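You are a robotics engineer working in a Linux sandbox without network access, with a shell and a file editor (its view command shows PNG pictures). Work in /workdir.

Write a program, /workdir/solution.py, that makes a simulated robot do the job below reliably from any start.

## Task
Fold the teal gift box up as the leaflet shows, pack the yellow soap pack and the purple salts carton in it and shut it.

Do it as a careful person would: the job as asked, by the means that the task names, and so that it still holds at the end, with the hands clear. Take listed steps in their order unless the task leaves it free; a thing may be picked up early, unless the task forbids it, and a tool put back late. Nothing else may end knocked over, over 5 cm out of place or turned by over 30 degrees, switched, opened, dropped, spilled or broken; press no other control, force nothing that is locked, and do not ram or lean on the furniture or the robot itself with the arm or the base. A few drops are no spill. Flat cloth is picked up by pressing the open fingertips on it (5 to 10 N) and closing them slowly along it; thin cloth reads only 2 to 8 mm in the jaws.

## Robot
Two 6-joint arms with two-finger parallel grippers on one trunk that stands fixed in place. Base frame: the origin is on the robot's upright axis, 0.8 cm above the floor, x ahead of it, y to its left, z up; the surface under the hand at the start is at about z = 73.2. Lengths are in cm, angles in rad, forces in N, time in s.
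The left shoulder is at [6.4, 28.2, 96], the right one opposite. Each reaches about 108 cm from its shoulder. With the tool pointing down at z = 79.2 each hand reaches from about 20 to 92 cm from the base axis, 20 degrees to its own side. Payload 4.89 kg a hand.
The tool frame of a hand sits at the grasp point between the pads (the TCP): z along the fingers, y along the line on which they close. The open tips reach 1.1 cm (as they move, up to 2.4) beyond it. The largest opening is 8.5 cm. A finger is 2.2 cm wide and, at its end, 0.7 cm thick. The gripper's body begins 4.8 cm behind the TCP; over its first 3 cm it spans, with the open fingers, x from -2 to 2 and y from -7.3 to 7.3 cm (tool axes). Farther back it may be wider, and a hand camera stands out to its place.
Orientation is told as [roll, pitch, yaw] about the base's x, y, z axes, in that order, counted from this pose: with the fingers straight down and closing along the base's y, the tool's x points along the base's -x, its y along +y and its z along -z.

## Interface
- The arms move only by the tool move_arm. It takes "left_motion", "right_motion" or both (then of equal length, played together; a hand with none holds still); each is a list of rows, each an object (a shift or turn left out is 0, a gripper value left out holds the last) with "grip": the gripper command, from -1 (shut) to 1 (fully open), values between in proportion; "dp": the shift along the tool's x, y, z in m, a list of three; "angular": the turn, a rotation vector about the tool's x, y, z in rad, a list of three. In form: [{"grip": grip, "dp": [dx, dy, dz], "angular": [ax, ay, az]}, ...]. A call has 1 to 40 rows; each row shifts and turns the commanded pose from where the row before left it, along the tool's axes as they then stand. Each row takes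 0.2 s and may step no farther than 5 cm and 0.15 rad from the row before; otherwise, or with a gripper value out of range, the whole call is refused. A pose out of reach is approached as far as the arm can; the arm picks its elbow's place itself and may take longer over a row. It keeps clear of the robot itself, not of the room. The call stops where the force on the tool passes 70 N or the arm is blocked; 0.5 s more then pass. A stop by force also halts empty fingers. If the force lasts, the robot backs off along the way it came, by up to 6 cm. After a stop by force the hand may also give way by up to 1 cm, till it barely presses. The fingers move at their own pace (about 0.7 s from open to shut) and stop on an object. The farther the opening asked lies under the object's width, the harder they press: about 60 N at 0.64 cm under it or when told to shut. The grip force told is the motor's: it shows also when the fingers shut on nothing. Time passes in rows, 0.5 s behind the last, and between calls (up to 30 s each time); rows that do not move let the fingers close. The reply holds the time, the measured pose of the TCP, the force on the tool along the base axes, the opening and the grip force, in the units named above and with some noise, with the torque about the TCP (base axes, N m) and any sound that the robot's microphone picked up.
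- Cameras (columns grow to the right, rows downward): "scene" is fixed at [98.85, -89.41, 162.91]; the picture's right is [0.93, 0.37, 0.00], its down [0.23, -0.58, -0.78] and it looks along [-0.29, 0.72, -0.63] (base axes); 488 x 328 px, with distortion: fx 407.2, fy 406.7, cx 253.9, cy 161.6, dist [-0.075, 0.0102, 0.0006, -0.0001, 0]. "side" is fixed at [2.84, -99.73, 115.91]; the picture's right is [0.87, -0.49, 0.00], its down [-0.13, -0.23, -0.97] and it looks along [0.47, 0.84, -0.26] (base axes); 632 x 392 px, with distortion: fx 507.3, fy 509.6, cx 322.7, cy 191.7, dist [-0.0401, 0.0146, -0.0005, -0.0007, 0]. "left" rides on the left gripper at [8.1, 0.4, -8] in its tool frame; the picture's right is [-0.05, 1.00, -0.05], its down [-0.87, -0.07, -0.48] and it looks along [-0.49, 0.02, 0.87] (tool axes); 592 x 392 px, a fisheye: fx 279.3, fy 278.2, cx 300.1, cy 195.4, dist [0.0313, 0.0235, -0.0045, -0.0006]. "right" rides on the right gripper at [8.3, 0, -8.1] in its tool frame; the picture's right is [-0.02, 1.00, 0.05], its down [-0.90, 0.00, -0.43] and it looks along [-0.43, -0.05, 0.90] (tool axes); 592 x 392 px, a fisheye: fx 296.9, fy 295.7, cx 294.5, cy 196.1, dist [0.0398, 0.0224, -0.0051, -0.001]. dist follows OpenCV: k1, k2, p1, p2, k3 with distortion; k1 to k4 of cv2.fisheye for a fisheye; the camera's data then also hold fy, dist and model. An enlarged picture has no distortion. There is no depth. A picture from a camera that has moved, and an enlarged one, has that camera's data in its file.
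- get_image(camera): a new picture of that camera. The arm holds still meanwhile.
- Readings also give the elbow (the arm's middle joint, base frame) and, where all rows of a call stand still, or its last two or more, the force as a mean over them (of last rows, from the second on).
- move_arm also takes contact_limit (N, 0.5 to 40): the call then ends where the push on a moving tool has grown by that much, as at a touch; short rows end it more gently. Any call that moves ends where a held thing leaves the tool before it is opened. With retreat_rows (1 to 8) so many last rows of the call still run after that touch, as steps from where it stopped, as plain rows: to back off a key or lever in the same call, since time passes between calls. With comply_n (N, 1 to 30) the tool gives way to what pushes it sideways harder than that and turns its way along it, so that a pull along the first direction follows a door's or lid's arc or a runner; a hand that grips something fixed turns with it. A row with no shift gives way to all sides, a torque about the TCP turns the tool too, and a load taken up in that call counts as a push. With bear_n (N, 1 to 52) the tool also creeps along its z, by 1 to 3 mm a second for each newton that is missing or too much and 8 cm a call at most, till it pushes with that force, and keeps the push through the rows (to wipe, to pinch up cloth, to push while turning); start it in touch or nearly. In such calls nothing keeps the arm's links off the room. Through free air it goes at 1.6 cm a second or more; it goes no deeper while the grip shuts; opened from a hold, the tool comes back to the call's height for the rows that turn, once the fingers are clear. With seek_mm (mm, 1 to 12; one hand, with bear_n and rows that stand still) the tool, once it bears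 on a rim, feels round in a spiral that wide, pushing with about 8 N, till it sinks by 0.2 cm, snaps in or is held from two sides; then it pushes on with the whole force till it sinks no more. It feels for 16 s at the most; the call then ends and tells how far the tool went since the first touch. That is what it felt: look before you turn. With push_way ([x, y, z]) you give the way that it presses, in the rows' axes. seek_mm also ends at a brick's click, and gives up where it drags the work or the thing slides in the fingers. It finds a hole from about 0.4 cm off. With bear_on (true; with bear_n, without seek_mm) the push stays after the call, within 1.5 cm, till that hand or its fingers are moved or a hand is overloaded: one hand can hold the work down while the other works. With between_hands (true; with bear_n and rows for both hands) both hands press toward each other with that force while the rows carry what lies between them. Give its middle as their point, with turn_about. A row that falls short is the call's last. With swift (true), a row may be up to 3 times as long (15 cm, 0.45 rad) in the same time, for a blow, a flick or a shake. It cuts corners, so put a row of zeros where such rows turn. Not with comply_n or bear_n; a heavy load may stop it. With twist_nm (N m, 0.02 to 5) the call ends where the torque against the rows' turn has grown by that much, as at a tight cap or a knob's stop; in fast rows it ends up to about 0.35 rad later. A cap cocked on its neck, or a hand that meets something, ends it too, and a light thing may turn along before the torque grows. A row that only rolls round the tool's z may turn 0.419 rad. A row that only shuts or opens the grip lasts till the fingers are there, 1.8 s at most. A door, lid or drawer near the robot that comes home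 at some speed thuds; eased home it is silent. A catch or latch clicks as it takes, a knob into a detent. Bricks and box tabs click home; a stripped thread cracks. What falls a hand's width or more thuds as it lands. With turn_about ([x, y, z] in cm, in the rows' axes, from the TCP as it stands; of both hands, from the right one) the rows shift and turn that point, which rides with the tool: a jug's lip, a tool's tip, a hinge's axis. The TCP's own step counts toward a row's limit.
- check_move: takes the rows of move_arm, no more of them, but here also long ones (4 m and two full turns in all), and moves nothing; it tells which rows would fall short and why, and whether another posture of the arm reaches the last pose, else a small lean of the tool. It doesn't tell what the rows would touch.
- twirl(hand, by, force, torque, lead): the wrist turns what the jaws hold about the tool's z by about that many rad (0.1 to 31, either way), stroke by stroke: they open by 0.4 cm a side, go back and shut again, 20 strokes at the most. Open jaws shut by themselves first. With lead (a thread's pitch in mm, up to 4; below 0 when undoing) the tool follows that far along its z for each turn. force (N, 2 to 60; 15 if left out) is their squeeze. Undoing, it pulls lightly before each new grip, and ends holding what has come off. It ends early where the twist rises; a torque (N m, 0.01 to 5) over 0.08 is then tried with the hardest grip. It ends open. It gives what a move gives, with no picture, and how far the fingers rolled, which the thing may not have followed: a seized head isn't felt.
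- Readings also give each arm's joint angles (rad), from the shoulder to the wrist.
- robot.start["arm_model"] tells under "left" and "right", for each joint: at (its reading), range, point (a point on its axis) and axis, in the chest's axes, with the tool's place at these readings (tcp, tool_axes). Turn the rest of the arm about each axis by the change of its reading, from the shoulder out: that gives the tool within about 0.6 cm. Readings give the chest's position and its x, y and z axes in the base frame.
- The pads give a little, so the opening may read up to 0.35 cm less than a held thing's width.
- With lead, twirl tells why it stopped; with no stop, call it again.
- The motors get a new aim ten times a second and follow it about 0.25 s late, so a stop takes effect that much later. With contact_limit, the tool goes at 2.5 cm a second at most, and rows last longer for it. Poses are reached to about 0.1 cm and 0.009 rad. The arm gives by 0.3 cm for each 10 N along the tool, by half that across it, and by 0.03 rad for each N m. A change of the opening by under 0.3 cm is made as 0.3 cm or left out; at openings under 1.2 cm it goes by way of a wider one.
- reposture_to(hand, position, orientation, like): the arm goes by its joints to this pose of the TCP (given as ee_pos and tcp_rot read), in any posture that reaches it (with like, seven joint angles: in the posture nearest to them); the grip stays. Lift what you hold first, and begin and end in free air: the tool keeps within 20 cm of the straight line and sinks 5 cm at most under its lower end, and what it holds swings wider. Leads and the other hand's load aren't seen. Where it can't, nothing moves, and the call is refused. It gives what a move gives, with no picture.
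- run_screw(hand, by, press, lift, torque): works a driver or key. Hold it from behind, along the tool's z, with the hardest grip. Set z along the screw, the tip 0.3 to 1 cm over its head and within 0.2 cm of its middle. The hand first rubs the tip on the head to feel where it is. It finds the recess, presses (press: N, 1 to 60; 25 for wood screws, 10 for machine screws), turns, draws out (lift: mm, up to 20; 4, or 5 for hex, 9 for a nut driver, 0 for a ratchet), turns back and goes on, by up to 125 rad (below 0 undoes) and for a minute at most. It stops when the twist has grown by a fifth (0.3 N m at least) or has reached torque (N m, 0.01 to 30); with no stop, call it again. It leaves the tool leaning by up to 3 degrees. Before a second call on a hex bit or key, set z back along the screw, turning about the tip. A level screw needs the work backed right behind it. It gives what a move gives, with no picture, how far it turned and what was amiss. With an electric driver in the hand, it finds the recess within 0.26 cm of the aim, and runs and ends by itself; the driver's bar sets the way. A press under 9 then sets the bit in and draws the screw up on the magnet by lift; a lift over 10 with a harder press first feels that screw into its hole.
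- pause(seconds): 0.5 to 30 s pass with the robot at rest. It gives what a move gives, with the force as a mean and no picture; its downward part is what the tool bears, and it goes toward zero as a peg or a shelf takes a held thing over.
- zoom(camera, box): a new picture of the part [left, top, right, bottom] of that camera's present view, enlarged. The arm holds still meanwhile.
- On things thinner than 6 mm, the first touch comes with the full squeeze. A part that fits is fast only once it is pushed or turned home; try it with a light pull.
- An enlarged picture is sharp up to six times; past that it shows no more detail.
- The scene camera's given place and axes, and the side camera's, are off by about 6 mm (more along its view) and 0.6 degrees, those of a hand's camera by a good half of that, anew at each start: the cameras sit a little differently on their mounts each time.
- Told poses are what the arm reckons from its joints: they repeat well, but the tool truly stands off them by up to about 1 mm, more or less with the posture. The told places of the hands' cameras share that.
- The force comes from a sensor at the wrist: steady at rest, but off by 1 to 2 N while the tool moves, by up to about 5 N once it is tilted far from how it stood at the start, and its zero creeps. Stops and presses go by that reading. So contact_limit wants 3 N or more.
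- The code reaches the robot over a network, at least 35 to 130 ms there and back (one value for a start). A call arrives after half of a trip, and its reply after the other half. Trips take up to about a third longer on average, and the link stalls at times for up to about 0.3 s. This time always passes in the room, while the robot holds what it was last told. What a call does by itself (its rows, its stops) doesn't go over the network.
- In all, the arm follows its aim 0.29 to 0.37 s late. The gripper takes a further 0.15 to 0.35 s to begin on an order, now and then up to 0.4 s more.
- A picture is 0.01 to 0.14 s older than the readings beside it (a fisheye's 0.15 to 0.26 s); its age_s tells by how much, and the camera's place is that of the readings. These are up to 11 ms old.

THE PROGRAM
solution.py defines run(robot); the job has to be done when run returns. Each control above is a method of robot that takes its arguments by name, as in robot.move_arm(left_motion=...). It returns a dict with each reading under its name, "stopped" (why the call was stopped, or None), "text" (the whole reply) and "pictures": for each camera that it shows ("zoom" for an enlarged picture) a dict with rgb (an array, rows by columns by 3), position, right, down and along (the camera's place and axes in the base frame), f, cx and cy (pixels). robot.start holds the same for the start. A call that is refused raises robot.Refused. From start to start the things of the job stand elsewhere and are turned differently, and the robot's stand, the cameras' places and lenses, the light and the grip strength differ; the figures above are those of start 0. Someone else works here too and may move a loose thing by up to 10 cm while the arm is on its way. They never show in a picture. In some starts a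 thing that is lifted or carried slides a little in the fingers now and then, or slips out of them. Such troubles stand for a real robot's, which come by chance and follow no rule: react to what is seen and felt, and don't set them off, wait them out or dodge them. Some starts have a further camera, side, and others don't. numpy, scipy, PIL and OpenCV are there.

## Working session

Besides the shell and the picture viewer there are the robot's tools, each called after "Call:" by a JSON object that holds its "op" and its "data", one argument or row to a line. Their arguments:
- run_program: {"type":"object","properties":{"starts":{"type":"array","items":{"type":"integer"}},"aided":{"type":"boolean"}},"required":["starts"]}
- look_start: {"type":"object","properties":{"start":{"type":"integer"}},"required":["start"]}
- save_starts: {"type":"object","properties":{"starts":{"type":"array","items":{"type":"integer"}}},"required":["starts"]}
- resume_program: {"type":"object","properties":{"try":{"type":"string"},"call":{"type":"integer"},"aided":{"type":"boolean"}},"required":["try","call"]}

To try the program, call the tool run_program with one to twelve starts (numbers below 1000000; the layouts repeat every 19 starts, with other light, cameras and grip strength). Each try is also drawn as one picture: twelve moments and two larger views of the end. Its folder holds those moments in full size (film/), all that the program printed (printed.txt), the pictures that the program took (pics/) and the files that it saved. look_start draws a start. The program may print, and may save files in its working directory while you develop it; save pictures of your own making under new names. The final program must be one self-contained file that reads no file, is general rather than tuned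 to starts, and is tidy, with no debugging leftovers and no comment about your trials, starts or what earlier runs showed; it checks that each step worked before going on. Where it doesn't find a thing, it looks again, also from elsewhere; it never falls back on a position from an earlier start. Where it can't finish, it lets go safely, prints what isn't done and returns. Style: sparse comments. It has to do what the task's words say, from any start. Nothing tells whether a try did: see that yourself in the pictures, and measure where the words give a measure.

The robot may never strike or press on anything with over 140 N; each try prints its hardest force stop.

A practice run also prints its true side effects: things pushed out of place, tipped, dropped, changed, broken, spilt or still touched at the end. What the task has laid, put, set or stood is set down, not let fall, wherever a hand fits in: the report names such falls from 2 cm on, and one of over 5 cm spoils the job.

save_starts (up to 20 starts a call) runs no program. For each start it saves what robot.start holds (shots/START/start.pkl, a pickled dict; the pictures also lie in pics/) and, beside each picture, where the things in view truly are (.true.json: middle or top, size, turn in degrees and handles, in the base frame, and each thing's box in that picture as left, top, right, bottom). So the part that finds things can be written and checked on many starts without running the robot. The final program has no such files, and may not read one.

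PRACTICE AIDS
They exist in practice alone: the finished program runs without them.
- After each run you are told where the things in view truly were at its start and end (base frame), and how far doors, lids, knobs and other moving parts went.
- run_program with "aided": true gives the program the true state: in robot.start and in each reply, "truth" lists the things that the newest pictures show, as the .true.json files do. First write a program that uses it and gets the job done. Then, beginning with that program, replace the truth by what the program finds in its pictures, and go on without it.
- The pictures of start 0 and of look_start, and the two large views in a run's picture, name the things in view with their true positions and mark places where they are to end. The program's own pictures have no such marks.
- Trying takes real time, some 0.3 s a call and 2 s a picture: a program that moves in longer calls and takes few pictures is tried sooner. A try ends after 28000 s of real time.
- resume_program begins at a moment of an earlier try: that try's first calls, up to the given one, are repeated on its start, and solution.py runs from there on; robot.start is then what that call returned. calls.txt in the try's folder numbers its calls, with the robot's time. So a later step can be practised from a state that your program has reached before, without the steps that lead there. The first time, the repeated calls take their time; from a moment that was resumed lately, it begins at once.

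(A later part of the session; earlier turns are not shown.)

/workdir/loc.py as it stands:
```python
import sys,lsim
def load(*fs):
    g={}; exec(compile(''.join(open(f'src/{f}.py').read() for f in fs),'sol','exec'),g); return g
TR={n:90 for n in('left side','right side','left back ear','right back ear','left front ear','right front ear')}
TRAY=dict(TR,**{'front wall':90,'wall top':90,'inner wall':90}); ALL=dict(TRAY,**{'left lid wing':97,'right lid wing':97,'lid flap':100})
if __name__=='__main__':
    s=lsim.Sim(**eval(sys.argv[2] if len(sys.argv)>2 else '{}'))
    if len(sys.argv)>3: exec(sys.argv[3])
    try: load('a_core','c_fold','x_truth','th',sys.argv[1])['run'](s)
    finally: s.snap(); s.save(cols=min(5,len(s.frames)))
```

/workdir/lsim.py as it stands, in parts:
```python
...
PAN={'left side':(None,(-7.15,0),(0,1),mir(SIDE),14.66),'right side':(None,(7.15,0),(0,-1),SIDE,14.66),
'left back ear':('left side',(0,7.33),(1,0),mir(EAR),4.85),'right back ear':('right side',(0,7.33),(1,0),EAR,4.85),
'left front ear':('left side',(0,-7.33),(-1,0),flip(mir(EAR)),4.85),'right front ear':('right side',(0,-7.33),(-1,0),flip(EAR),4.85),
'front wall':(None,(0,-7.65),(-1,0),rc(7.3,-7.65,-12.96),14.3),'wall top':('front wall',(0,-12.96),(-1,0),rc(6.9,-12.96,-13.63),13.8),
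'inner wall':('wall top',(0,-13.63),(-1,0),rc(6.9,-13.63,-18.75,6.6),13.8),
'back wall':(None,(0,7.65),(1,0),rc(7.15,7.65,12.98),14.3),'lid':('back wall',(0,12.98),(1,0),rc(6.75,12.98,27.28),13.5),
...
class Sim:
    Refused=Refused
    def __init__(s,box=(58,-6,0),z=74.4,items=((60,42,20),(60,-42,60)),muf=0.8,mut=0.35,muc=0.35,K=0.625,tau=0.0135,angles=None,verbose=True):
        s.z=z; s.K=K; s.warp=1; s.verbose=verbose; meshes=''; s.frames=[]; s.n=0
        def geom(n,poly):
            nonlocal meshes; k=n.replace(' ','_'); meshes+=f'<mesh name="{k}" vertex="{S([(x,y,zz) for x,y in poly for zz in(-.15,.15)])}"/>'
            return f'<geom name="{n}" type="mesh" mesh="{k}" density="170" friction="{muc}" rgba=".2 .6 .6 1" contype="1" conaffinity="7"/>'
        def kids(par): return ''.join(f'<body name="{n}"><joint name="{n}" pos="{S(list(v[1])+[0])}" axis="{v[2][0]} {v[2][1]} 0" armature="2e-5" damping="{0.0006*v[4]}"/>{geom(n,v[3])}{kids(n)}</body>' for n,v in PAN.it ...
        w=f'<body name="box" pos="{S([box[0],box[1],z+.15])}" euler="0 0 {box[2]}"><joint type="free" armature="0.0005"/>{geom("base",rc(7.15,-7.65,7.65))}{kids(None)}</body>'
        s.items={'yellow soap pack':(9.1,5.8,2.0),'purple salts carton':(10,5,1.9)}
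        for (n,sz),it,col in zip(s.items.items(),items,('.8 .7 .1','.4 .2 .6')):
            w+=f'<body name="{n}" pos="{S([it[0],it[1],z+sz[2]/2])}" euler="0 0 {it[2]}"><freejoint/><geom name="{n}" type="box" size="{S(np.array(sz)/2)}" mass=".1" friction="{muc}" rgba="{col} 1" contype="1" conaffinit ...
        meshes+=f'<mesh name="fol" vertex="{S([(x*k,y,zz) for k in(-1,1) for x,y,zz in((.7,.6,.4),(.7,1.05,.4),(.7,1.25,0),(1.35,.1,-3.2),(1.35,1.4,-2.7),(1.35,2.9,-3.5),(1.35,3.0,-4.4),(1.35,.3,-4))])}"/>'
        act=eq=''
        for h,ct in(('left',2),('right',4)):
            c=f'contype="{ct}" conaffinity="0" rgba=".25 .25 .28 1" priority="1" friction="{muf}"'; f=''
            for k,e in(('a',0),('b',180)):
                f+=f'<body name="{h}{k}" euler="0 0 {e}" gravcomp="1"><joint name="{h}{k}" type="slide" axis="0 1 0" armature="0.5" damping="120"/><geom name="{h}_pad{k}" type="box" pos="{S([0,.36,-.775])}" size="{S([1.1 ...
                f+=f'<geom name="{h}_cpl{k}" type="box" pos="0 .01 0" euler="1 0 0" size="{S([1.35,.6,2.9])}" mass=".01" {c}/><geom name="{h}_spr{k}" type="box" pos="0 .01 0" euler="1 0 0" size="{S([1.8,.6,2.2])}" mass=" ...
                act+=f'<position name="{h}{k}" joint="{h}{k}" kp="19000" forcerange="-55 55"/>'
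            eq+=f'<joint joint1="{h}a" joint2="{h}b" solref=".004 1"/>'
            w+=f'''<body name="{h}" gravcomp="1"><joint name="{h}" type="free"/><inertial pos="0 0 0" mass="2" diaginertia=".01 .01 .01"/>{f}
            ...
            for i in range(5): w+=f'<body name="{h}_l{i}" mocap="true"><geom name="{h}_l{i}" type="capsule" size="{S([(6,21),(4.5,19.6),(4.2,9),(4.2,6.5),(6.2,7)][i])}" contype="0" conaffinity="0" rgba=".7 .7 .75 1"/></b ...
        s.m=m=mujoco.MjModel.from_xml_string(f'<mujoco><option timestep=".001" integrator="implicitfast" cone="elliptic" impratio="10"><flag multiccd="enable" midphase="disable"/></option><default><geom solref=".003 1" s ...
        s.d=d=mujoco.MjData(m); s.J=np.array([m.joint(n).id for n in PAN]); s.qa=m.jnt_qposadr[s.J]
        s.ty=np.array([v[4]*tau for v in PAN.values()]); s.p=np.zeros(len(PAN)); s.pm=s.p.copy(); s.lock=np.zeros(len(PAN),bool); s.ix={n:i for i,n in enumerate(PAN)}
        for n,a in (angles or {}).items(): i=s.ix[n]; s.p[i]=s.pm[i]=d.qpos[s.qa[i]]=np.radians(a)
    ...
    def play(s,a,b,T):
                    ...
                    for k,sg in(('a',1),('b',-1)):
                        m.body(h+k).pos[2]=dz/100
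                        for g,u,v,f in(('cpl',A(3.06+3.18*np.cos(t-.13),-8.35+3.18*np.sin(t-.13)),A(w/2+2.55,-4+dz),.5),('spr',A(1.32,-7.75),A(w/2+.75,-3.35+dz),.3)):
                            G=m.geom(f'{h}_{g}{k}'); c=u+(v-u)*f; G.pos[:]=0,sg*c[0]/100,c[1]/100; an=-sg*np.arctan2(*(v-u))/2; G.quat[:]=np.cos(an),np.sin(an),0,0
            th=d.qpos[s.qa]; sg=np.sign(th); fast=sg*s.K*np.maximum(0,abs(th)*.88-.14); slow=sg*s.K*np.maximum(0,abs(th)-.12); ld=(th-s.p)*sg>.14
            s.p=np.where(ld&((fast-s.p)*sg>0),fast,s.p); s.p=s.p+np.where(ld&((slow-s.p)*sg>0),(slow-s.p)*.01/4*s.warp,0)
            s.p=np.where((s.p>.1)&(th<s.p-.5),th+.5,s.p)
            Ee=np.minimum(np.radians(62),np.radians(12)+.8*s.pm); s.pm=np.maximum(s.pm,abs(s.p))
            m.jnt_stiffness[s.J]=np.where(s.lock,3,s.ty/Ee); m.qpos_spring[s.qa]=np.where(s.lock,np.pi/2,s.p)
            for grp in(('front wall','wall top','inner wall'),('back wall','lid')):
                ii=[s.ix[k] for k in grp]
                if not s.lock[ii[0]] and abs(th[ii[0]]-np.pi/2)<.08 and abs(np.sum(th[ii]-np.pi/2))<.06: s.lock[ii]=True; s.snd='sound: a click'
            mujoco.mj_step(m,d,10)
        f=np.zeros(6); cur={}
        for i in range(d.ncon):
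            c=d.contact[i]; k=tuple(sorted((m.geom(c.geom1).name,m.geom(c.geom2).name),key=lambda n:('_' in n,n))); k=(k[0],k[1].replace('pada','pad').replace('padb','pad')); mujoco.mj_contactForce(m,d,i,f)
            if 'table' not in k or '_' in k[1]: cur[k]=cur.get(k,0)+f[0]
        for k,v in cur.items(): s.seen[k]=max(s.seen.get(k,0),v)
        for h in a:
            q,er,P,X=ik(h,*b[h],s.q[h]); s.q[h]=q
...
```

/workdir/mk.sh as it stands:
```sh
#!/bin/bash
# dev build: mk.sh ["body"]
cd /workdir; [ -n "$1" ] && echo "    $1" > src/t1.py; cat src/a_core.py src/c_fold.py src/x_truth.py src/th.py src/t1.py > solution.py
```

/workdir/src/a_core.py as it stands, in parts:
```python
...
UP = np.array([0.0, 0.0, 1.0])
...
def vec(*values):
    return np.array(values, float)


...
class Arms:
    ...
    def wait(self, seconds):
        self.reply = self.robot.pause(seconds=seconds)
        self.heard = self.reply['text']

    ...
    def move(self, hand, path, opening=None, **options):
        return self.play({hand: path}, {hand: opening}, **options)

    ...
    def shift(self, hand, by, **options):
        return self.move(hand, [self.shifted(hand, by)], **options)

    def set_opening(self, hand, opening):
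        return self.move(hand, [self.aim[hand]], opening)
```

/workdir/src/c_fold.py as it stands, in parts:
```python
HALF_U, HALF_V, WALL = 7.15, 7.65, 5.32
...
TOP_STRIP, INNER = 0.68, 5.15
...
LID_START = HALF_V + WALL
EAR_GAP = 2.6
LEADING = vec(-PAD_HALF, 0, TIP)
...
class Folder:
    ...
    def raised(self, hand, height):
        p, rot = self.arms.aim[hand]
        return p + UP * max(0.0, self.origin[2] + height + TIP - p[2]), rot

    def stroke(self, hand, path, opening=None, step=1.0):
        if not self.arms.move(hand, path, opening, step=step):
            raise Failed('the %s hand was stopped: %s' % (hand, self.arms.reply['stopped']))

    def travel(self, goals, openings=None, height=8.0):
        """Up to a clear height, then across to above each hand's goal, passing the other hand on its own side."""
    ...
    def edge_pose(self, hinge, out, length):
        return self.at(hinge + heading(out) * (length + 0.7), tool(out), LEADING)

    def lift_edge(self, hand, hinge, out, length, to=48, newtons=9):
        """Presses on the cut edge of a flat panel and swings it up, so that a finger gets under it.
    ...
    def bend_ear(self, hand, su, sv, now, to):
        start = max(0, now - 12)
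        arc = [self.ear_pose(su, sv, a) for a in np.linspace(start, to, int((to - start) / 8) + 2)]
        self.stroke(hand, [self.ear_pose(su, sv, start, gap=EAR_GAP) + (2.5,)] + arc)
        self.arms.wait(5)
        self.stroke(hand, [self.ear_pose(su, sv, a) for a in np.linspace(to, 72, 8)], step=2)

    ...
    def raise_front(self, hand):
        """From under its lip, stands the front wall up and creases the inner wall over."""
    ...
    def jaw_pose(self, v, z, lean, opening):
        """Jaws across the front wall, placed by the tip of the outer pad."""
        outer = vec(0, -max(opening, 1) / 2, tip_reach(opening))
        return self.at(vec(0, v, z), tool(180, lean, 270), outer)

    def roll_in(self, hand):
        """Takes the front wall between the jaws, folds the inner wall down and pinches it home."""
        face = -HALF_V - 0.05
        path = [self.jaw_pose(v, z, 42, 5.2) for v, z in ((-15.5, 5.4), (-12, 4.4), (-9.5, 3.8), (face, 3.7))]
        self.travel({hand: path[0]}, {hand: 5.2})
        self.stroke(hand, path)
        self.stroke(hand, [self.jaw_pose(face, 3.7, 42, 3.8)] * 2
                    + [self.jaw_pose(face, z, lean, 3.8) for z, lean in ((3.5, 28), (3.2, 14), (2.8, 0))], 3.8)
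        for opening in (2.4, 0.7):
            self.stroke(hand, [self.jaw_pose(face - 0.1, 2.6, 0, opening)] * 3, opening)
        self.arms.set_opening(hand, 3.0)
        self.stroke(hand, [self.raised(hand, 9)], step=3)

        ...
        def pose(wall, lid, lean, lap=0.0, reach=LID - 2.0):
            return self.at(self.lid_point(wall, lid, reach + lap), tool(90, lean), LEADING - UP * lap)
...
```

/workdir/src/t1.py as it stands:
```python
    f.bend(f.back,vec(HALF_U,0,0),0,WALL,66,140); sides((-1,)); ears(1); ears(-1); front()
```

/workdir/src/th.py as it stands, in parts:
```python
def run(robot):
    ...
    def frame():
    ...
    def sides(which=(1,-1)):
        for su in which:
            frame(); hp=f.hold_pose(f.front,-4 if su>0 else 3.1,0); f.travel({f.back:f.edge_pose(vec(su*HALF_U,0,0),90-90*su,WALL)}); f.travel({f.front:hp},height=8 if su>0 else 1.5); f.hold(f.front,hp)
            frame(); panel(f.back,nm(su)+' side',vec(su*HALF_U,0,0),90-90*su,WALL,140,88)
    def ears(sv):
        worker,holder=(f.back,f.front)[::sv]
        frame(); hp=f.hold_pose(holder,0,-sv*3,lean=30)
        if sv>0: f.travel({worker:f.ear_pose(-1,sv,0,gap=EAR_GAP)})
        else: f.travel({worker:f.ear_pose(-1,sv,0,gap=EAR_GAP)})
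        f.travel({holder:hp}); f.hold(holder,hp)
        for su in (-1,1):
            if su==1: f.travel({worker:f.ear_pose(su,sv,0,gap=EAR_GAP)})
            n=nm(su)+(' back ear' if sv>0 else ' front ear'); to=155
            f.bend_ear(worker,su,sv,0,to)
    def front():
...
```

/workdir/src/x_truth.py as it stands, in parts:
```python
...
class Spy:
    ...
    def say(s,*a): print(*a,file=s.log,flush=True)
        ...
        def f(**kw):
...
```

```bash
cd /workdir && sed -n '50,58p' runs/014_start17/calls.txt && python3 - <<'E'
s=open('lsim.py').read()
s=s.replace("np.where(s.lock,3,s.ty/Ee)","np.where(s.lock,3,s.ty/Ee*(1-.25*np.minimum(1,s.pm/.25)))")
s=s.replace("angles=None,verbose","angles=None,strong={},verbose").replace("s.ty=np.array([v[4]*tau for v in PAN.values()])","s.ty=np.array([v[4]*tau*strong.get(n,1) for n,v in PAN.items()])")
s=s.replace("and abs(np.sum(th[ii]-np.pi/2))<.06:","and abs(np.sum(th[ii]-np.pi/2))<.06 and abs(th[ii[1]]-np.pi/2)<.2:")
open('lsim.py','w').write(s)
s=open('loc.py').read()
s=s.replace("TRAY=","def TRS(a,e=88): return {n:(a if 'side' in n else e) for n in TR}\nTRAY=")
open('loc.py','w').write(s)
s=open('src/th.py').read()
s=s.replace("    frame()\n    nm=","""    frame()
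    def resync(*hands):
        for h in hands: arms.shift(h,UP*3); arms.wait(.5); arms.aim[h]=arms.pose(h)
    nm=""")
open('src/th.py','w').write(s)
s=open('src/c_fold.py').read()
s=s.replace("((-15.5, 5.4), (-12, 4.4), (-9.5, 3.8), (face, 3.7))","((-21, 3.2), (-15.5, 4.2), (-12, 4.4), (-9.5, 3.9), (face, 3.7))")
open('src/c_fold.py','w').write(s)
E
echo "    hp=f.hold_pose(f.back,0,3); f.travel({f.back:hp}); f.hold(f.back,hp); robot.film=5; robot.view=((-34,-9,9),(0,-8,5),480); front()" > src/t1.py
python3 loc.py t1 "dict(angles=TRS(70),strong={'wall top':1.4})" 2>&1 | tail -9| cut -c1-250
```

```text
50 156.3 s move_arm
51 162.4 s move_arm
52 168.1 s pause
53 171.8 s move_arm
54 174.6 s move_arm
55 177.6 s move_arm
56 181.4 s move_arm
57 190.1 s move_arm
58 193.2 s move_arm
off 0.03
6 raise_front t=22 F=39 T=0 I=56 box=58.0,-5.8,0  ~ inner wall/R_pad 8, inner wall/L front ear 3, inner wall/R front ear 3
7 travel t=25 w=5.2  ~ 
8 roll_in t=29 Ls=71 Rs=71 Lfe=102 Rfe=102 F=87 T=2 I=76 rF=-0,-3,2 w=5.21  ~ inner wall/R_pad 2, inner wall/L front ear 1, inner wall/R front ear 1, front wall/R_pad 6
9 roll_in t=31 Ls=85 Rs=85 Lfe=91 Rfe=91 F=90 T=14 I=116 rF=-0,-1,14 w=3.8  ~ inner wall/L front ear 50, inner wall/R front ear 50, inner wall/R_pad 58, front wall/R_pad 2, front wall/L front ear 52, front wall/R front ear 52, L front ear/wall top 9,
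10 roll_in t=32 Ls=87 Rs=87 Lfe=90 Rfe=90 T=31 I=119 rF=-0,3,8 w=2.42  ~ front wall/L front ear 8, L front ear/wall top 63, inner wall/L front ear 100, front wall/R front ear 8, R front ear/wall top 63, inner wall/R front ear 100, front wall/R_pad 26
11 roll_in t=34 Ls=89 Rs=89 T=59 I=121 box=58.0,-5.9,0 rF=-0,2,4 w=0.87  ~ front wall/L front ear 9, L front ear/wall top 45, inner wall/L front ear 33, front wall/R front ear 9, R front ear/wall top 44, inner wall/R front ear 32, front wall/R_pad 24
12 roll_in t=34 Ls=88 Rs=88 F=89 T=47 I=112 rF=-0,2,3 w=3.01  ~ front wall/L front ear 1, inner wall/L front ear 2, front wall/R front ear 1, inner wall/R front ear 2, inner wall/R_pad 3 GAP(3.1, 'L_blk', 'R_cpla')
13 roll_in t=35 Ls=70 Rs=70 Lfe=88 Rfe=88 F=49 T=28 I=67 w=3.0  ~ front wall/L front ear 2, inner wall/L front ear 3, front wall/R front ear 2, inner wall/R front ear 3, inner wall/R_pad 4 GAP(3.5, 'L_blk', 'R_cpla')
```

View /workdir/pics/l.png

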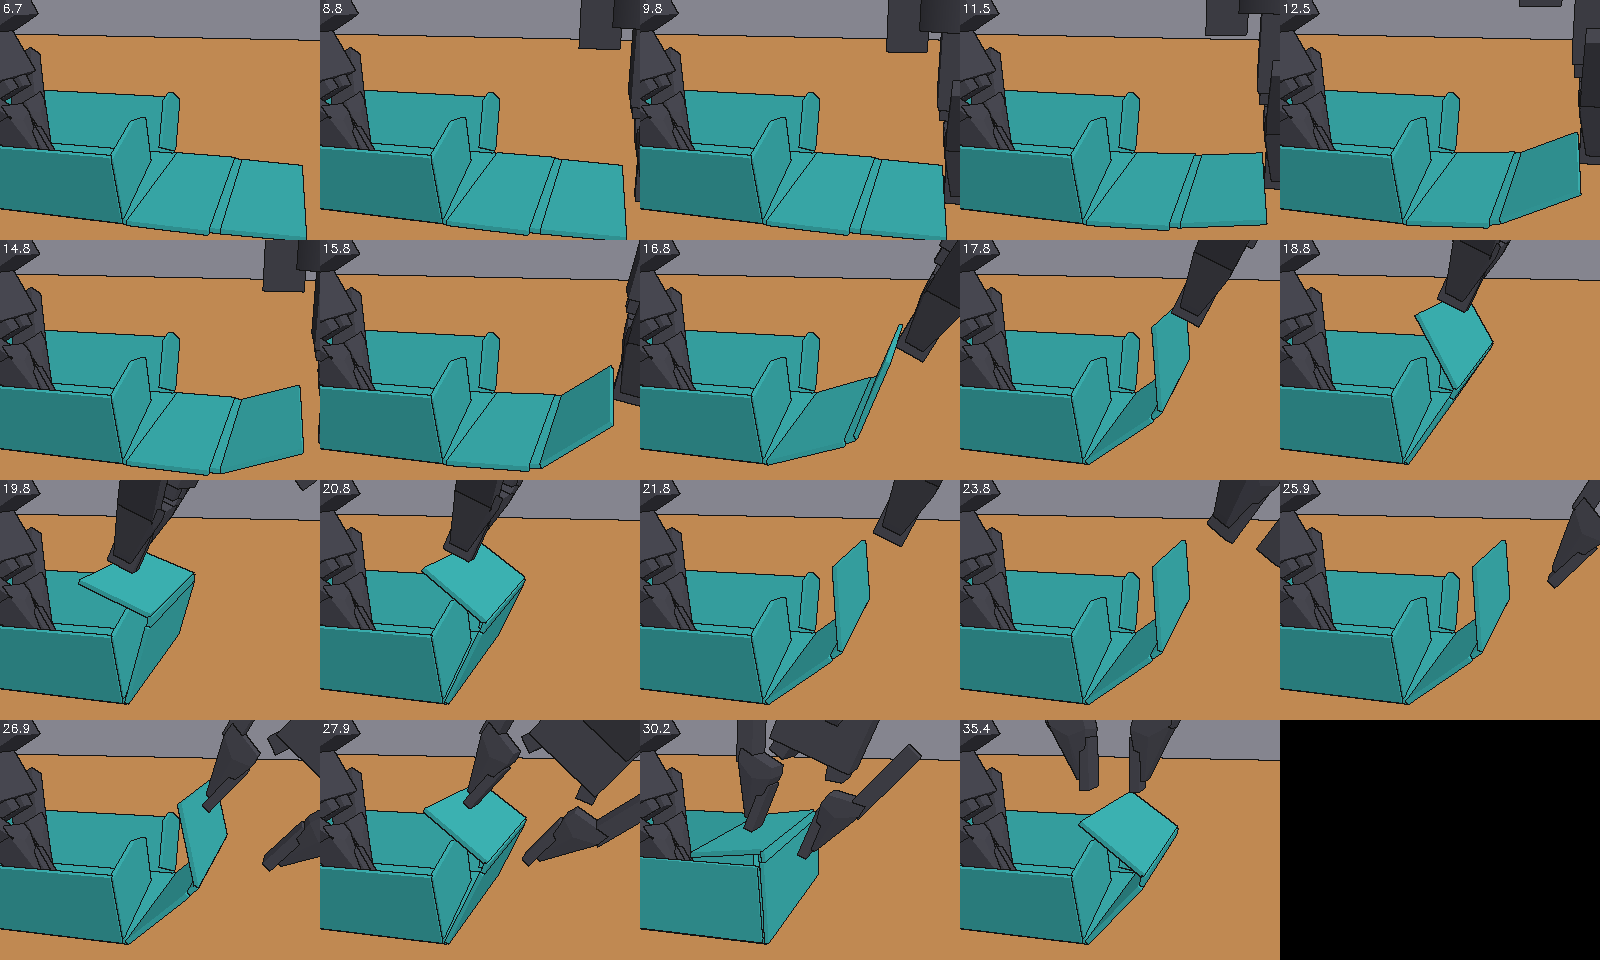

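```bash
cd /workdir && cat > src/t1.py <<'E'
    h=f.front; resync(h); frame()
    hinge=vec(0,-HALF_V-WALL,0)
    f.travel({h:f.edge_pose(hinge,270,TOP_STRIP+INNER)}); off=f.lift_edge(h,hinge,270,TOP_STRIP+INNER); spy.say('off',round(off,2))
    whole=f.stroke
    def stepwise(hand,path,opening=None,step=1.0):
        for p in path: arms.move(hand,[p],opening,step=step)
    f.stroke=stepwise
    f.raise_front(h)
    face=-HALF_V-0.05
    path = [f.jaw_pose(v, z, 42, 5.2) for v, z in ((-21, 3.2), (-15.5, 4.2), (-12, 4.4), (-9.5, 3.9), (face, 3.7))]
    f.travel({h: path[0]}, {h: 5.2}); f.stroke(h,path)
    f.stroke(h, [f.jaw_pose(face, 3.7, 42, 3.8)] + [f.jaw_pose(face, z, lean, 3.8) for z, lean in ((3.5, 28), (3.2, 14), (2.8, 0))], 3.8)
    for o in (2.4,1.6,0.7): f.stroke(h,[f.jaw_pose(face-0.1,2.6,0,o)]*2,o)
    arms.shift(h,-UP*0.5); arms.shift(h,-UP*0.4)
    arms.set_opening(h,3.0); arms.move(h,[f.raised(h,9)])
E
./mk.sh
```

```text
(no output)
```

Call:
{"op": "resume_program", "data": {
  "try": "014_start17",
  "call": 53,
  "aided": true
}}

```text
start 17: the program ran to its end; ended at 239 s after 41 calls; force stops 0; side effects: gift is still touched; gift inner is still touched; picture: runs/015_start17/film.png
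truly, at the start (base frame, cm): teal gift box middle [65.7, 1.5, 74.5], turned 0.0 degrees; yellow soap pack middle [55.1, 37.6, 75.3], turned -71.0 degrees; teal gift box inside top [65.7, 1.7, 74.7], turned 0.0 degrees; purple salts carton middle [57.9, -28.4, 75.3], turned -80.0 degrees; teal gift box left lid wing middle [56.9, 21.9, 74.5], turned to 0.0 degrees (shut 90.0, open 0.0); teal gift box lid middle [65.6, 21.6, 74.5], turned to 0.0 degrees (shut 90.0, open 0.0); teal gift box lid flap middle [65.6, 30.9, 74.5], turned to 0.0 degrees (shut 90.0, open 0.0); teal gift box left back ear middle [55.9, 11.7, 74.5], turned to 0.0 degrees (shut 90.0, open 0.0); teal gift box back wall middle [65.7, 11.8, 74.5], turned to -0.0 degrees (shut 90.0, open 0.0); teal gift box left front ear middle [56.0, -8.8, 74.5], turned to -0.0 degrees (shut 90.0, open 0.0); teal gift box right lid wing middle [74.3, 22.0, 74.5], turned to 0.0 degrees (shut 90.0, open 0.0); teal gift box inner wall middle [65.8, -14.8, 74.5], turned to 0.0 degrees (shut 90.0, open 0.0); teal gift box wall top middle [65.8, -11.8, 74.5], turned to -0.0 degrees (shut 90.0, open 0.0); teal gift box front wall middle [65.8, -8.8, 74.5], turned to -0.0 degrees (shut 90.0, open 0.0); teal gift box right back ear middle [75.5, 11.8, 74.5], turned to 0.0 degrees (shut 90.0, open 0.0); teal gift box left side middle [55.9, 1.4, 74.5], turned to -0.0 degrees (shut 90.0, open 0.0)
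truly, at the end (base frame, cm): teal gift box middle [61.2, 0.2, 74.5], turned 5.0 degrees; yellow soap pack middle [55.1, 37.6, 75.3], turned -71.0 degrees; teal gift box inside top [61.2, 0.4, 74.7], turned 5.0 degrees; purple salts carton middle [57.9, -28.4, 75.3], turned -80.0 degrees; teal gift box inner wall middle [61.8, -6.9, 82.0], turned to 57.4 degrees (shut 90.0, open 0.0); teal gift box wall top middle [62.0, -8.9, 80.0], turned to 9.8 degrees (shut 90.0, open 0.0); teal gift box right back ear middle [65.5, 7.8, 77.8], turned to 91.3 degrees (shut 90.0, open 0.0); teal gift box left back ear middle [55.8, 7.2, 77.8], turned to 88.6 degrees (shut 90.0, open 0.0); teal gift box back wall middle [60.4, 10.5, 74.6], turned to 0.0 degrees (shut 90.0, open 0.0); teal gift box right side middle [68.9, 0.8, 77.1], turned to 77.0 degrees (shut 90.0, open 0.0); teal gift box left side middle [53.5, -0.4, 77.1], turned to 77.0 degrees (shut 90.0, open 0.0); teal gift box front wall middle [61.9, -8.2, 77.1], turned to 74.4 degrees (shut 90.0, open 0.0); teal gift box left front ear middle [56.9, -7.6, 77.8], turned to 88.3 degrees (shut 90.0, open 0.0); teal gift box right front ear middle [66.7, -7.0, 77.8], turned to 85.2 degrees (shut 90.0, open 0.0); teal gift box lid middle [59.6, 20.3, 74.6], turned to -0.0 degrees (shut 90.0, open 0.0); teal gift box right lid wing middle [68.3, 21.3, 74.6], turned to 0.1 degrees (shut 90.0, open 0.0)
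truly, parts that move: teal gift box left lid wing turns from 90 (shut) to 0 (open) degrees: 0 at the start, 0 to 0 on the way, 0 at the end; teal gift box lid turns from 90 (shut) to 0 (open) degrees: 0 at the start, 0 to 0 on the way, -0 at the end; teal gift box lid flap turns from 90 (shut) to 0 (open) degrees: 0 at the start, 0 to 0 on the way, 0 at the end; teal gift box left back ear turns from 90 (shut) to 0 (open) degrees: 0 at the start, 0 to 151.5 on the way, 88.6 at the end; teal gift box back wall turns from 90 (shut) to 0 (open) degrees: -0 at the start, -0 to -0 on the way, 0 at the end; teal gift box left front ear turns from 90 (shut) to 0 (open) degrees: -0 at the start, -0 to 150.4 on the way, 88.3 at the end; teal gift box right lid wing turns from 90 (shut) to 0 (open) degrees: 0 at the start, 0 to 0.1 on the way, 0.1 at the end; teal gift box inner wall turns from 90 (shut) to 0 (open) degrees: 0 at the start, 0 to 86.3 on the way, 57.4 at the end
```

```bash
cd /workdir; cat runs/015_start17/log.txt | cut -c1-260
```

```text
1 resync t=173 Ls=64 Rs=74 Lfe=88 Rfe=85 Lbe=89 Rbe=91 box=61.2,0.2,4 soap=55.1,37.6,75.3,-71 salts=57.9,-28.4,75.3,-80
2 resync t=174 lF=-1,3,22
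3 travel t=176
4 lift_edge t=180 rF=-1,-11,2
5 lift_edge t=183 T=17 I=34 box=61.2,0.3,4 rF=-2,-9,7
off 0.09
6 stepwise t=184 T=3 I=12
7 stepwise t=186
8 stepwise t=187
9 stepwise t=189 F=5 T=7 I=18
10 stepwise t=190 F=13 T=13 I=25 box=61.2,0.2,4
11 stepwise t=191 F=26 T=14 I=27
12 stepwise t=193 F=38 T=15 I=28
13 stepwise t=194 F=52 T=14 rF=2,-3,1
14 stepwise t=196 F=67
15 stepwise t=197 Rfe=87 F=83 T=13 I=26
16 stepwise t=198 Ls=65 Lfe=99 Rfe=94 F=90 T=16 I=33 rF=-1,-1,3
17 stepwise t=199 Ls=69 Rs=76 Lfe=109 Rfe=100 F=93 T=19 I=48 rF=-4,-1,10
18 stepwise t=200 Ls=70 Lfe=112 Rfe=102 T=20 I=52 rF=-10,-7,41
19 stepwise t=201 Ls=71 Lfe=88 Rfe=88 F=84 T=14 I=40
20 stepwise t=203 Rfe=85 F=70 T=9 I=30
21 stepwise t=204 F=48 T=7 I=25
22 travel t=207 w=5.25
23 stepwise t=208 w=5.25
24 stepwise t=210 F=56 w=5.25
25 stepwise t=212 Rfe=86 F=79 T=8 I=27 w=5.25
26 stepwise t=213 Lfe=102 Rfe=106 F=94 T=12 I=34 w=5.25
27 stepwise t=214 Ls=70 Rs=75 Lfe=113 Rfe=125 F=97 T=17 I=42 rF=1,-3,1 w=5.31
28 stepwise t=216 Ls=72 Lfe=115 Rfe=122 F=96 T=19 I=52 rF=-2,-1,6 w=3.87
29 stepwise t=217 Ls=74 Rs=74 Lfe=119 Rfe=128 F=98 T=22 I=50 box=61.2,0.2,5 rF=-6,-6,22 w=3.99
30 stepwise t=219 Lfe=114 Rfe=112 F=95 T=9 I=70 rF=-10,7,39 w=4.35
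31 stepwise t=221 Rs=75 Lfe=117 Rfe=117 F=96 T=15 I=64 rF=-3,-5,17 w=4.23
32 stepwise t=223 Rs=74 Lfe=110 Rfe=110 F=91 T=8 I=75 rF=-1,5,20 w=4.05
33 stepwise t=224 Lfe=108 Rfe=108 F=90 T=6 I=79 rF=-2,3,20 w=3.96
34 stepwise t=225 Lfe=105 Rfe=105 F=88 I=81 rF=-3,7,18 w=3.93
35 stepwise t=226 Lfe=104 Rfe=104 F=87 I=82 rF=-2,6,19 w=3.93
36 stepwise t=227 Lfe=102 Rfe=102 F=85 I=83 rF=-3,7,19 w=3.87
37 stepwise t=228 Ls=75 Rs=75 Rfe=101 F=84 I=84 rF=-3,6,19 w=3.87
38 run t=229 Lfe=101 I=85 rF=-5,3,30 w=3.87
39 run t=230 Rfe=100 I=86 rF=-8,1,39 w=3.87
40 run t=237 Ls=77 Rs=77 Lfe=104 Rfe=104 F=86 T=7 w=3.51
41 run t=239 Lfe=88 Rfe=85 F=74 T=10 I=57 w=2.97 !! stopped in row 2 (right hand): the held thing left the tool; the commanded pose is now the measured one STOP
```

```bash
cd /workdir && python3 - <<'E'
s=open('src/c_fold.py').read()
s=s.replace("start = max(0, now - 12)","start = now").replace("EAR_GAP = 2.6","EAR_GAP = 0.8")
open('src/c_fold.py','w').write(s)
s=open('src/th.py').read()
s=s.replace("sv,0,gap=EAR_GAP","sv,-45,gap=EAR_GAP").replace("su,sv,0,to)","su,sv,-45,to)").replace("WALL,140","WALL,170").replace("to=155","to=150")
s=s.replace("    nm=","""    def stepwise(hand,path,opening=None,step=1.0):
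        for p in path: arms.move(hand,[p],opening,step=step)
    nm=""")
open('src/th.py','w').write(s)
s=open('lsim.py').read()
s=s.replace('name="table" type="plane"','name="table" priority="2" type="plane"').replace("muc=0.35","muc=0.8")
open('lsim.py','w').write(s)
E
echo "    hp=f.hold_pose(f.back,0,3); f.travel({f.back:hp}); f.hold(f.back,hp); robot.film=5; robot.view=((-34,-9,9),(0,-8,5),480); front()" > src/t1.py
for a in 75 84 90; do python3 loc.py t1 "dict(angles=TRS($a),strong={'wall top':1.1})" 2>&1 | tail -7| cut -c1-100; done
./mk.sh "resync(f.front); hp=f.hold_pose(f.front,-4,0); f.hold(f.front,hp); f.bend(f.back,vec(HALF_U,0,0),0,WALL,66,170); sides((-1,)); ears(1); ears(-1); front()"
```

```text
7 travel t=25 w=5.2  ~ 
8 roll_in t=29 Ls=76 Rs=76 Lfe=98 Rfe=98 F=91 T=6 I=66 w=5.2  ~ inner wall/R_pad 3, inner wall/L fro
9 roll_in t=31 Ls=82 Rs=82 Lfe=101 Rfe=101 F=92 T=14 I=85 rF=-0,-9,56 w=3.76  ~ inner wall/L front e
10 roll_in t=32 Ls=86 Rs=86 Lfe=90 Rfe=90 F=89 T=26 I=115 rF=-0,4,24 w=2.43  ~ inner wall/L front ea
11 roll_in t=34 Ls=89 Rs=89 F=90 T=61 I=119 box=58.0,-6.0,0 rF=-0,-0,14 w=0.88  ~ front wall/L front
12 roll_in t=34 F=89 T=52 I=106 rF=0,2,3 w=3.01  ~ front wall/L front ear 1, inner wall/L front ear 
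13 roll_in t=35 Ls=75 Rs=75 Lfe=88 Rfe=88 F=50 T=29 I=65 w=3.0  ~  GAP(3.5, 'L_blk', 'R_cpla')
7 travel t=25 w=5.2  ~ 
8 roll_in t=29 Lfe=89 Rfe=89 F=85 T=-2 I=16 rF=0,-5,3 w=5.22  ~ inner wall/R_pad 5, wall top/R_pad 3
9 roll_in t=31 Lfe=90 Rfe=90 F=90 T=7 I=47 w=3.8  ~ front wall/R_pad 8, inner wall/R_fola 2, inner w
10 roll_in t=32 F=89 I=44 w=2.4  ~ inner wall/R_spra 2 GAP(2.7, 'L_blk', 'R_cpla')
11 roll_in t=34 Lfe=89 Rfe=89 F=83 T=5 I=49 w=1.77  ~ front wall/R_pad 6, wall top/R_pad 37, inner w
12 roll_in t=34 F=86 T=6 I=44 w=3.0  ~ inner wall/R_spra 2 GAP(3.3, 'L_blk', 'R_cpla')
13 roll_in t=35 Lfe=88 Rfe=88 F=65 T=4 I=41 B=19 box=58.0,-5.5,0 TILT19 rF=0,2,-18 w=3.17  ~ inner w
7 travel t=25 w=5.2  ~ 
8 roll_in t=29 Ls=91 Rs=91 Lfe=90 Rfe=90 F=87 T=4 I=74 rF=-0,-3,2 w=5.21  ~ inner wall/R_pad 2, fron
9 roll_in t=31 Ls=90 Rs=90 F=89 T=9 I=125 rF=-0,0,3 w=3.81  ~ front wall/L front ear 1, front wall/R
10 roll_in t=32 F=90 T=13 I=137 rF=-0,4,3 w=2.43  ~ front wall/L front ear 3, inner wall/L front ear
11 roll_in t=34 Ls=91 Rs=91 T=57 I=122 box=58.0,-6.0,0 w=0.87  ~ front wall/L front ear 94, inner wa
12 roll_in t=34 F=89 T=46 I=111 rF=-0,2,2 w=3.01  ~ inner wall/L front ear 1, inner wall/R front ear
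13 roll_in t=35 Ls=90 Rs=90 Lfe=88 Rfe=88 F=49 T=27 I=75 w=3.0  ~ inner wall/R_pad 1
```

Call:
{"op": "resume_program", "data": {
  "try": "011_start17",
  "call": 19,
  "aided": true
}}

```text
start 17: the program ran to its end; ended at 197 s after 46 calls; force stops 0; side effects: none; picture: runs/016_start17/film.png
truly, at the start (base frame, cm): teal gift box middle [65.7, 1.5, 74.5], turned 0.0 degrees; yellow soap pack middle [55.1, 37.6, 75.3], turned -71.0 degrees; teal gift box inside top [65.7, 1.7, 74.7], turned 0.0 degrees; purple salts carton middle [57.9, -28.4, 75.3], turned -80.0 degrees; teal gift box left lid wing middle [56.9, 21.9, 74.5], turned to 0.0 degrees (shut 90.0, open 0.0); teal gift box lid middle [65.6, 21.6, 74.5], turned to 0.0 degrees (shut 90.0, open 0.0); teal gift box lid flap middle [65.6, 30.9, 74.5], turned to 0.0 degrees (shut 90.0, open 0.0); teal gift box left back ear middle [55.9, 11.7, 74.5], turned to 0.0 degrees (shut 90.0, open 0.0); teal gift box back wall middle [65.7, 11.8, 74.5], turned to -0.0 degrees (shut 90.0, open 0.0); teal gift box left front ear middle [56.0, -8.8, 74.5], turned to -0.0 degrees (shut 90.0, open 0.0); teal gift box right lid wing middle [74.3, 22.0, 74.5], turned to 0.0 degrees (shut 90.0, open 0.0); teal gift box inner wall middle [65.8, -14.8, 74.5], turned to 0.0 degrees (shut 90.0, open 0.0); teal gift box wall top middle [65.8, -11.8, 74.5], turned to -0.0 degrees (shut 90.0, open 0.0); teal gift box front wall middle [65.8, -8.8, 74.5], turned to -0.0 degrees (shut 90.0, open 0.0); teal gift box right back ear middle [75.5, 11.8, 74.5], turned to 0.0 degrees (shut 90.0, open 0.0); teal gift box left side middle [55.9, 1.4, 74.5], turned to -0.0 degrees (shut 90.0, open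 0.0)
truly, at the end (base frame, cm): teal gift box middle [62.0, 3.1, 74.6], turned 19.0 degrees; yellow soap pack middle [54.9, 39.2, 75.3], turned -72.0 degrees; teal gift box inside top [61.9, 3.3, 74.7], turned 19.0 degrees; purple salts carton middle [57.9, -28.4, 75.3], turned -80.0 degrees; teal gift box right back ear middle [66.9, 15.2, 77.3], turned to -33.6 degrees (shut 90.0, open 0.0); teal gift box right side middle [68.5, 5.4, 77.2], turned to 94.2 degrees (shut 90.0, open 0.0); teal gift box wall top middle [66.3, -9.5, 74.6], turned to -0.0 degrees (shut 90.0, open 0.0); teal gift box front wall middle [65.3, -6.6, 74.6], turned to -0.0 degrees (shut 90.0, open 0.0); teal gift box inner wall middle [67.3, -12.2, 74.6], turned to 0.0 degrees (shut 90.0, open 0.0); teal gift box left front ear middle [56.5, -9.1, 76.9], turned to -34.0 degrees (shut 90.0, open 0.0); teal gift box right front ear middle [73.5, -2.9, 77.3], turned to -42.2 degrees (shut 90.0, open 0.0); teal gift box back wall middle [58.6, 12.9, 74.6], turned to 0.0 degrees (shut 90.0, open 0.0); teal gift box left side middle [54.8, 0.6, 77.2], turned to 81.7 degrees (shut 90.0, open 0.0); teal gift box right lid wing middle [63.5, 25.3, 74.6], turned to 0.1 degrees (shut 90.0, open 0.0); teal gift box left back ear middle [55.1, 8.7, 77.6], turned to 85.3 degrees (shut 90.0, open 0.0); gift box leaflet middle [90.6, 11.5, 87.7], turned -85.0 degrees
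truly, parts that move: teal gift box left lid wing turns from 90 (shut) to 0 (open) degrees: 0 at the start, 0 to 0 on the way, 0 at the end; teal gift box lid turns from 90 (shut) to 0 (open) degrees: 0 at the start, 0 to 0 on the way, 0 at the end; teal gift box lid flap turns from 90 (shut) to 0 (open) degrees: 0 at the start, 0 to 0 on the way, 0 at the end; teal gift box left back ear turns from 90 (shut) to 0 (open) degrees: 0 at the start, -75.6 to 146.4 on the way, 85.3 at the end; teal gift box back wall turns from 90 (shut) to 0 (open) degrees: -0 at the start, -0 to -0 on the way, 0 at the end; teal gift box left front ear turns from 90 (shut) to 0 (open) degrees: -0 at the start, -75.7 to -0 on the way, -34 at the end; teal gift box right lid wing turns from 90 (shut) to 0 (open) degrees: 0 at the start, 0 to 0.1 on the way, 0.1 at the end; teal gift box inner wall turns from 90 (shut) to 0 (open) degrees: 0 at the start, 0 to 0.1 on the way, 0 at the end
```

```bash
cd /workdir; cat runs/016_start17/log.txt | cut -c1-260
```

```text
1 resync t=46 Rs=67 box=58.9,-0.1,2 soap=55.1,37.6,75.3,-71 salts=57.9,-28.4,75.3,-80
2 resync t=47
3 hold t=49 rF=-6,-2,26
4 bend t=53 Rs=150 Rfe=-36 Rbe=-36 lF=7,5,25
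5 bend t=61 Rs=160 Rfe=-76 Rbe=-76 lF=1,4,14 rF=-4,-2,26
6 bend t=63 Rs=94 Rfe=-42 Rbe=-42
7 travel t=68
8 travel t=69
9 hold t=71 Rs=88 rF=-5,-1,23
10 travel t=72
11 lift_edge t=75 Rs=87 box=59.1,-0.1,2 lF=-11,0,5
12 lift_edge t=79 Ls=44 box=59.2,-0.1,2 lF=-12,-1,5
off -0.03
13 bend t=84 Ls=152 Lfe=-44 Lbe=-44 lF=-11,3,24
14 bend t=92 Ls=160 Lfe=-76 Lbe=-76 lF=-4,1,14 rF=4,-0,20
15 bend t=94 Ls=94 Lfe=-42 Lbe=-42
16 travel t=96
17 travel t=97 box=59.1,-0.2,2
18 hold t=100 box=59.1,-0.1,2 rF=-6,-1,24
19 bend_ear t=106 Ls=89 Lbe=146
20 bend_ear t=112 rF=-6,-1,24
21 bend_ear t=116 Lbe=86
22 travel t=120
23 bend_ear t=122 Rbe=-23 !! left hand out of reach, approached as far as the arm can: row 8 (row 8: joint 6 at its end (1 is at the shoulder); short by 0.6 cm and 0.14 rad)
24 bend_ear t=128 box=59.2,-0.1,2 rF=-5,-1,24
25 bend_ear t=131 Rbe=-34
26 travel t=135 box=59.1,-0.2,2
27 travel t=137
28 hold t=139 lF=-6,3,20
29 bend_ear t=146 Ls=81 Rs=104 Lfe=-30 Lbe=85 box=64.3,4.3,18 soap=54.9,39.2,75.3,-72
30 bend_ear t=152 lF=-6,3,20
31 bend_ear t=155 Ls=82 Rs=101 Lfe=-34 box=64.2,3.9,20
32 travel t=159 !! right hand out of reach, approached as far as the arm can: row 15 (row 15: the arm would meet the other arm; short by 1.1 cm and 0.262 rad)
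33 bend_ear t=163 !! right hand out of reach, approached as far as the arm can: row 15 (row 15: joint 6 at its end (1 is at the shoulder); short by 0.6 cm and 0.157 rad)
34 bend_ear t=168 lF=-6,3,20
35 bend_ear t=172
36 travel t=174 !! right hand out of reach, approached as far as the arm can: row 4 (row 4: the arm would meet the other arm; short by 2.3 cm and 0.035 rad)
37 lift_edge t=177 Rs=99 box=64.2,3.4,20
38 lift_edge t=181 Rs=98 box=64.2,3.3,21
off 0.0
39 raise_front t=184 !! right hand out of reach, approached as far as the arm can: row 12 (row 12: the arm would meet the other arm; short by 0.8 cm and 0.07 rad)
40 travel t=186 w=5.25 !! right hand out of reach, approached as far as the arm can: row 3 (row 3: the arm would meet the other arm; short by 0.9 cm and 0.262 rad)
41 roll_in t=188 Rs=99 box=64.3,3.2,21 rF=-2,-1,7 w=5.31 !! right hand out of reach, approached as far as the arm can: row 8 (row 8: the arm would meet the other arm; short by 0.9 cm and 0.0 rad)
42 roll_in t=190 Rs=94 box=63.6,3.2,20 rF=1,1,8 w=3.87 !! right hand out of reach, approached as far as the arm can: row 3 (row 3: the arm would meet the other arm; short by 0.3 cm and 0.105 rad)
43 roll_in t=192 box=62.9,3.1,20 rF=4,0,13 w=2.43
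44 roll_in t=193 box=61.6,3.1,18 rF=3,1,10 w=0.69
45 roll_in t=195 box=62.0,3.1,19 rF=-1,0,3 w=2.97
46 roll_in t=197 w=2.97
```

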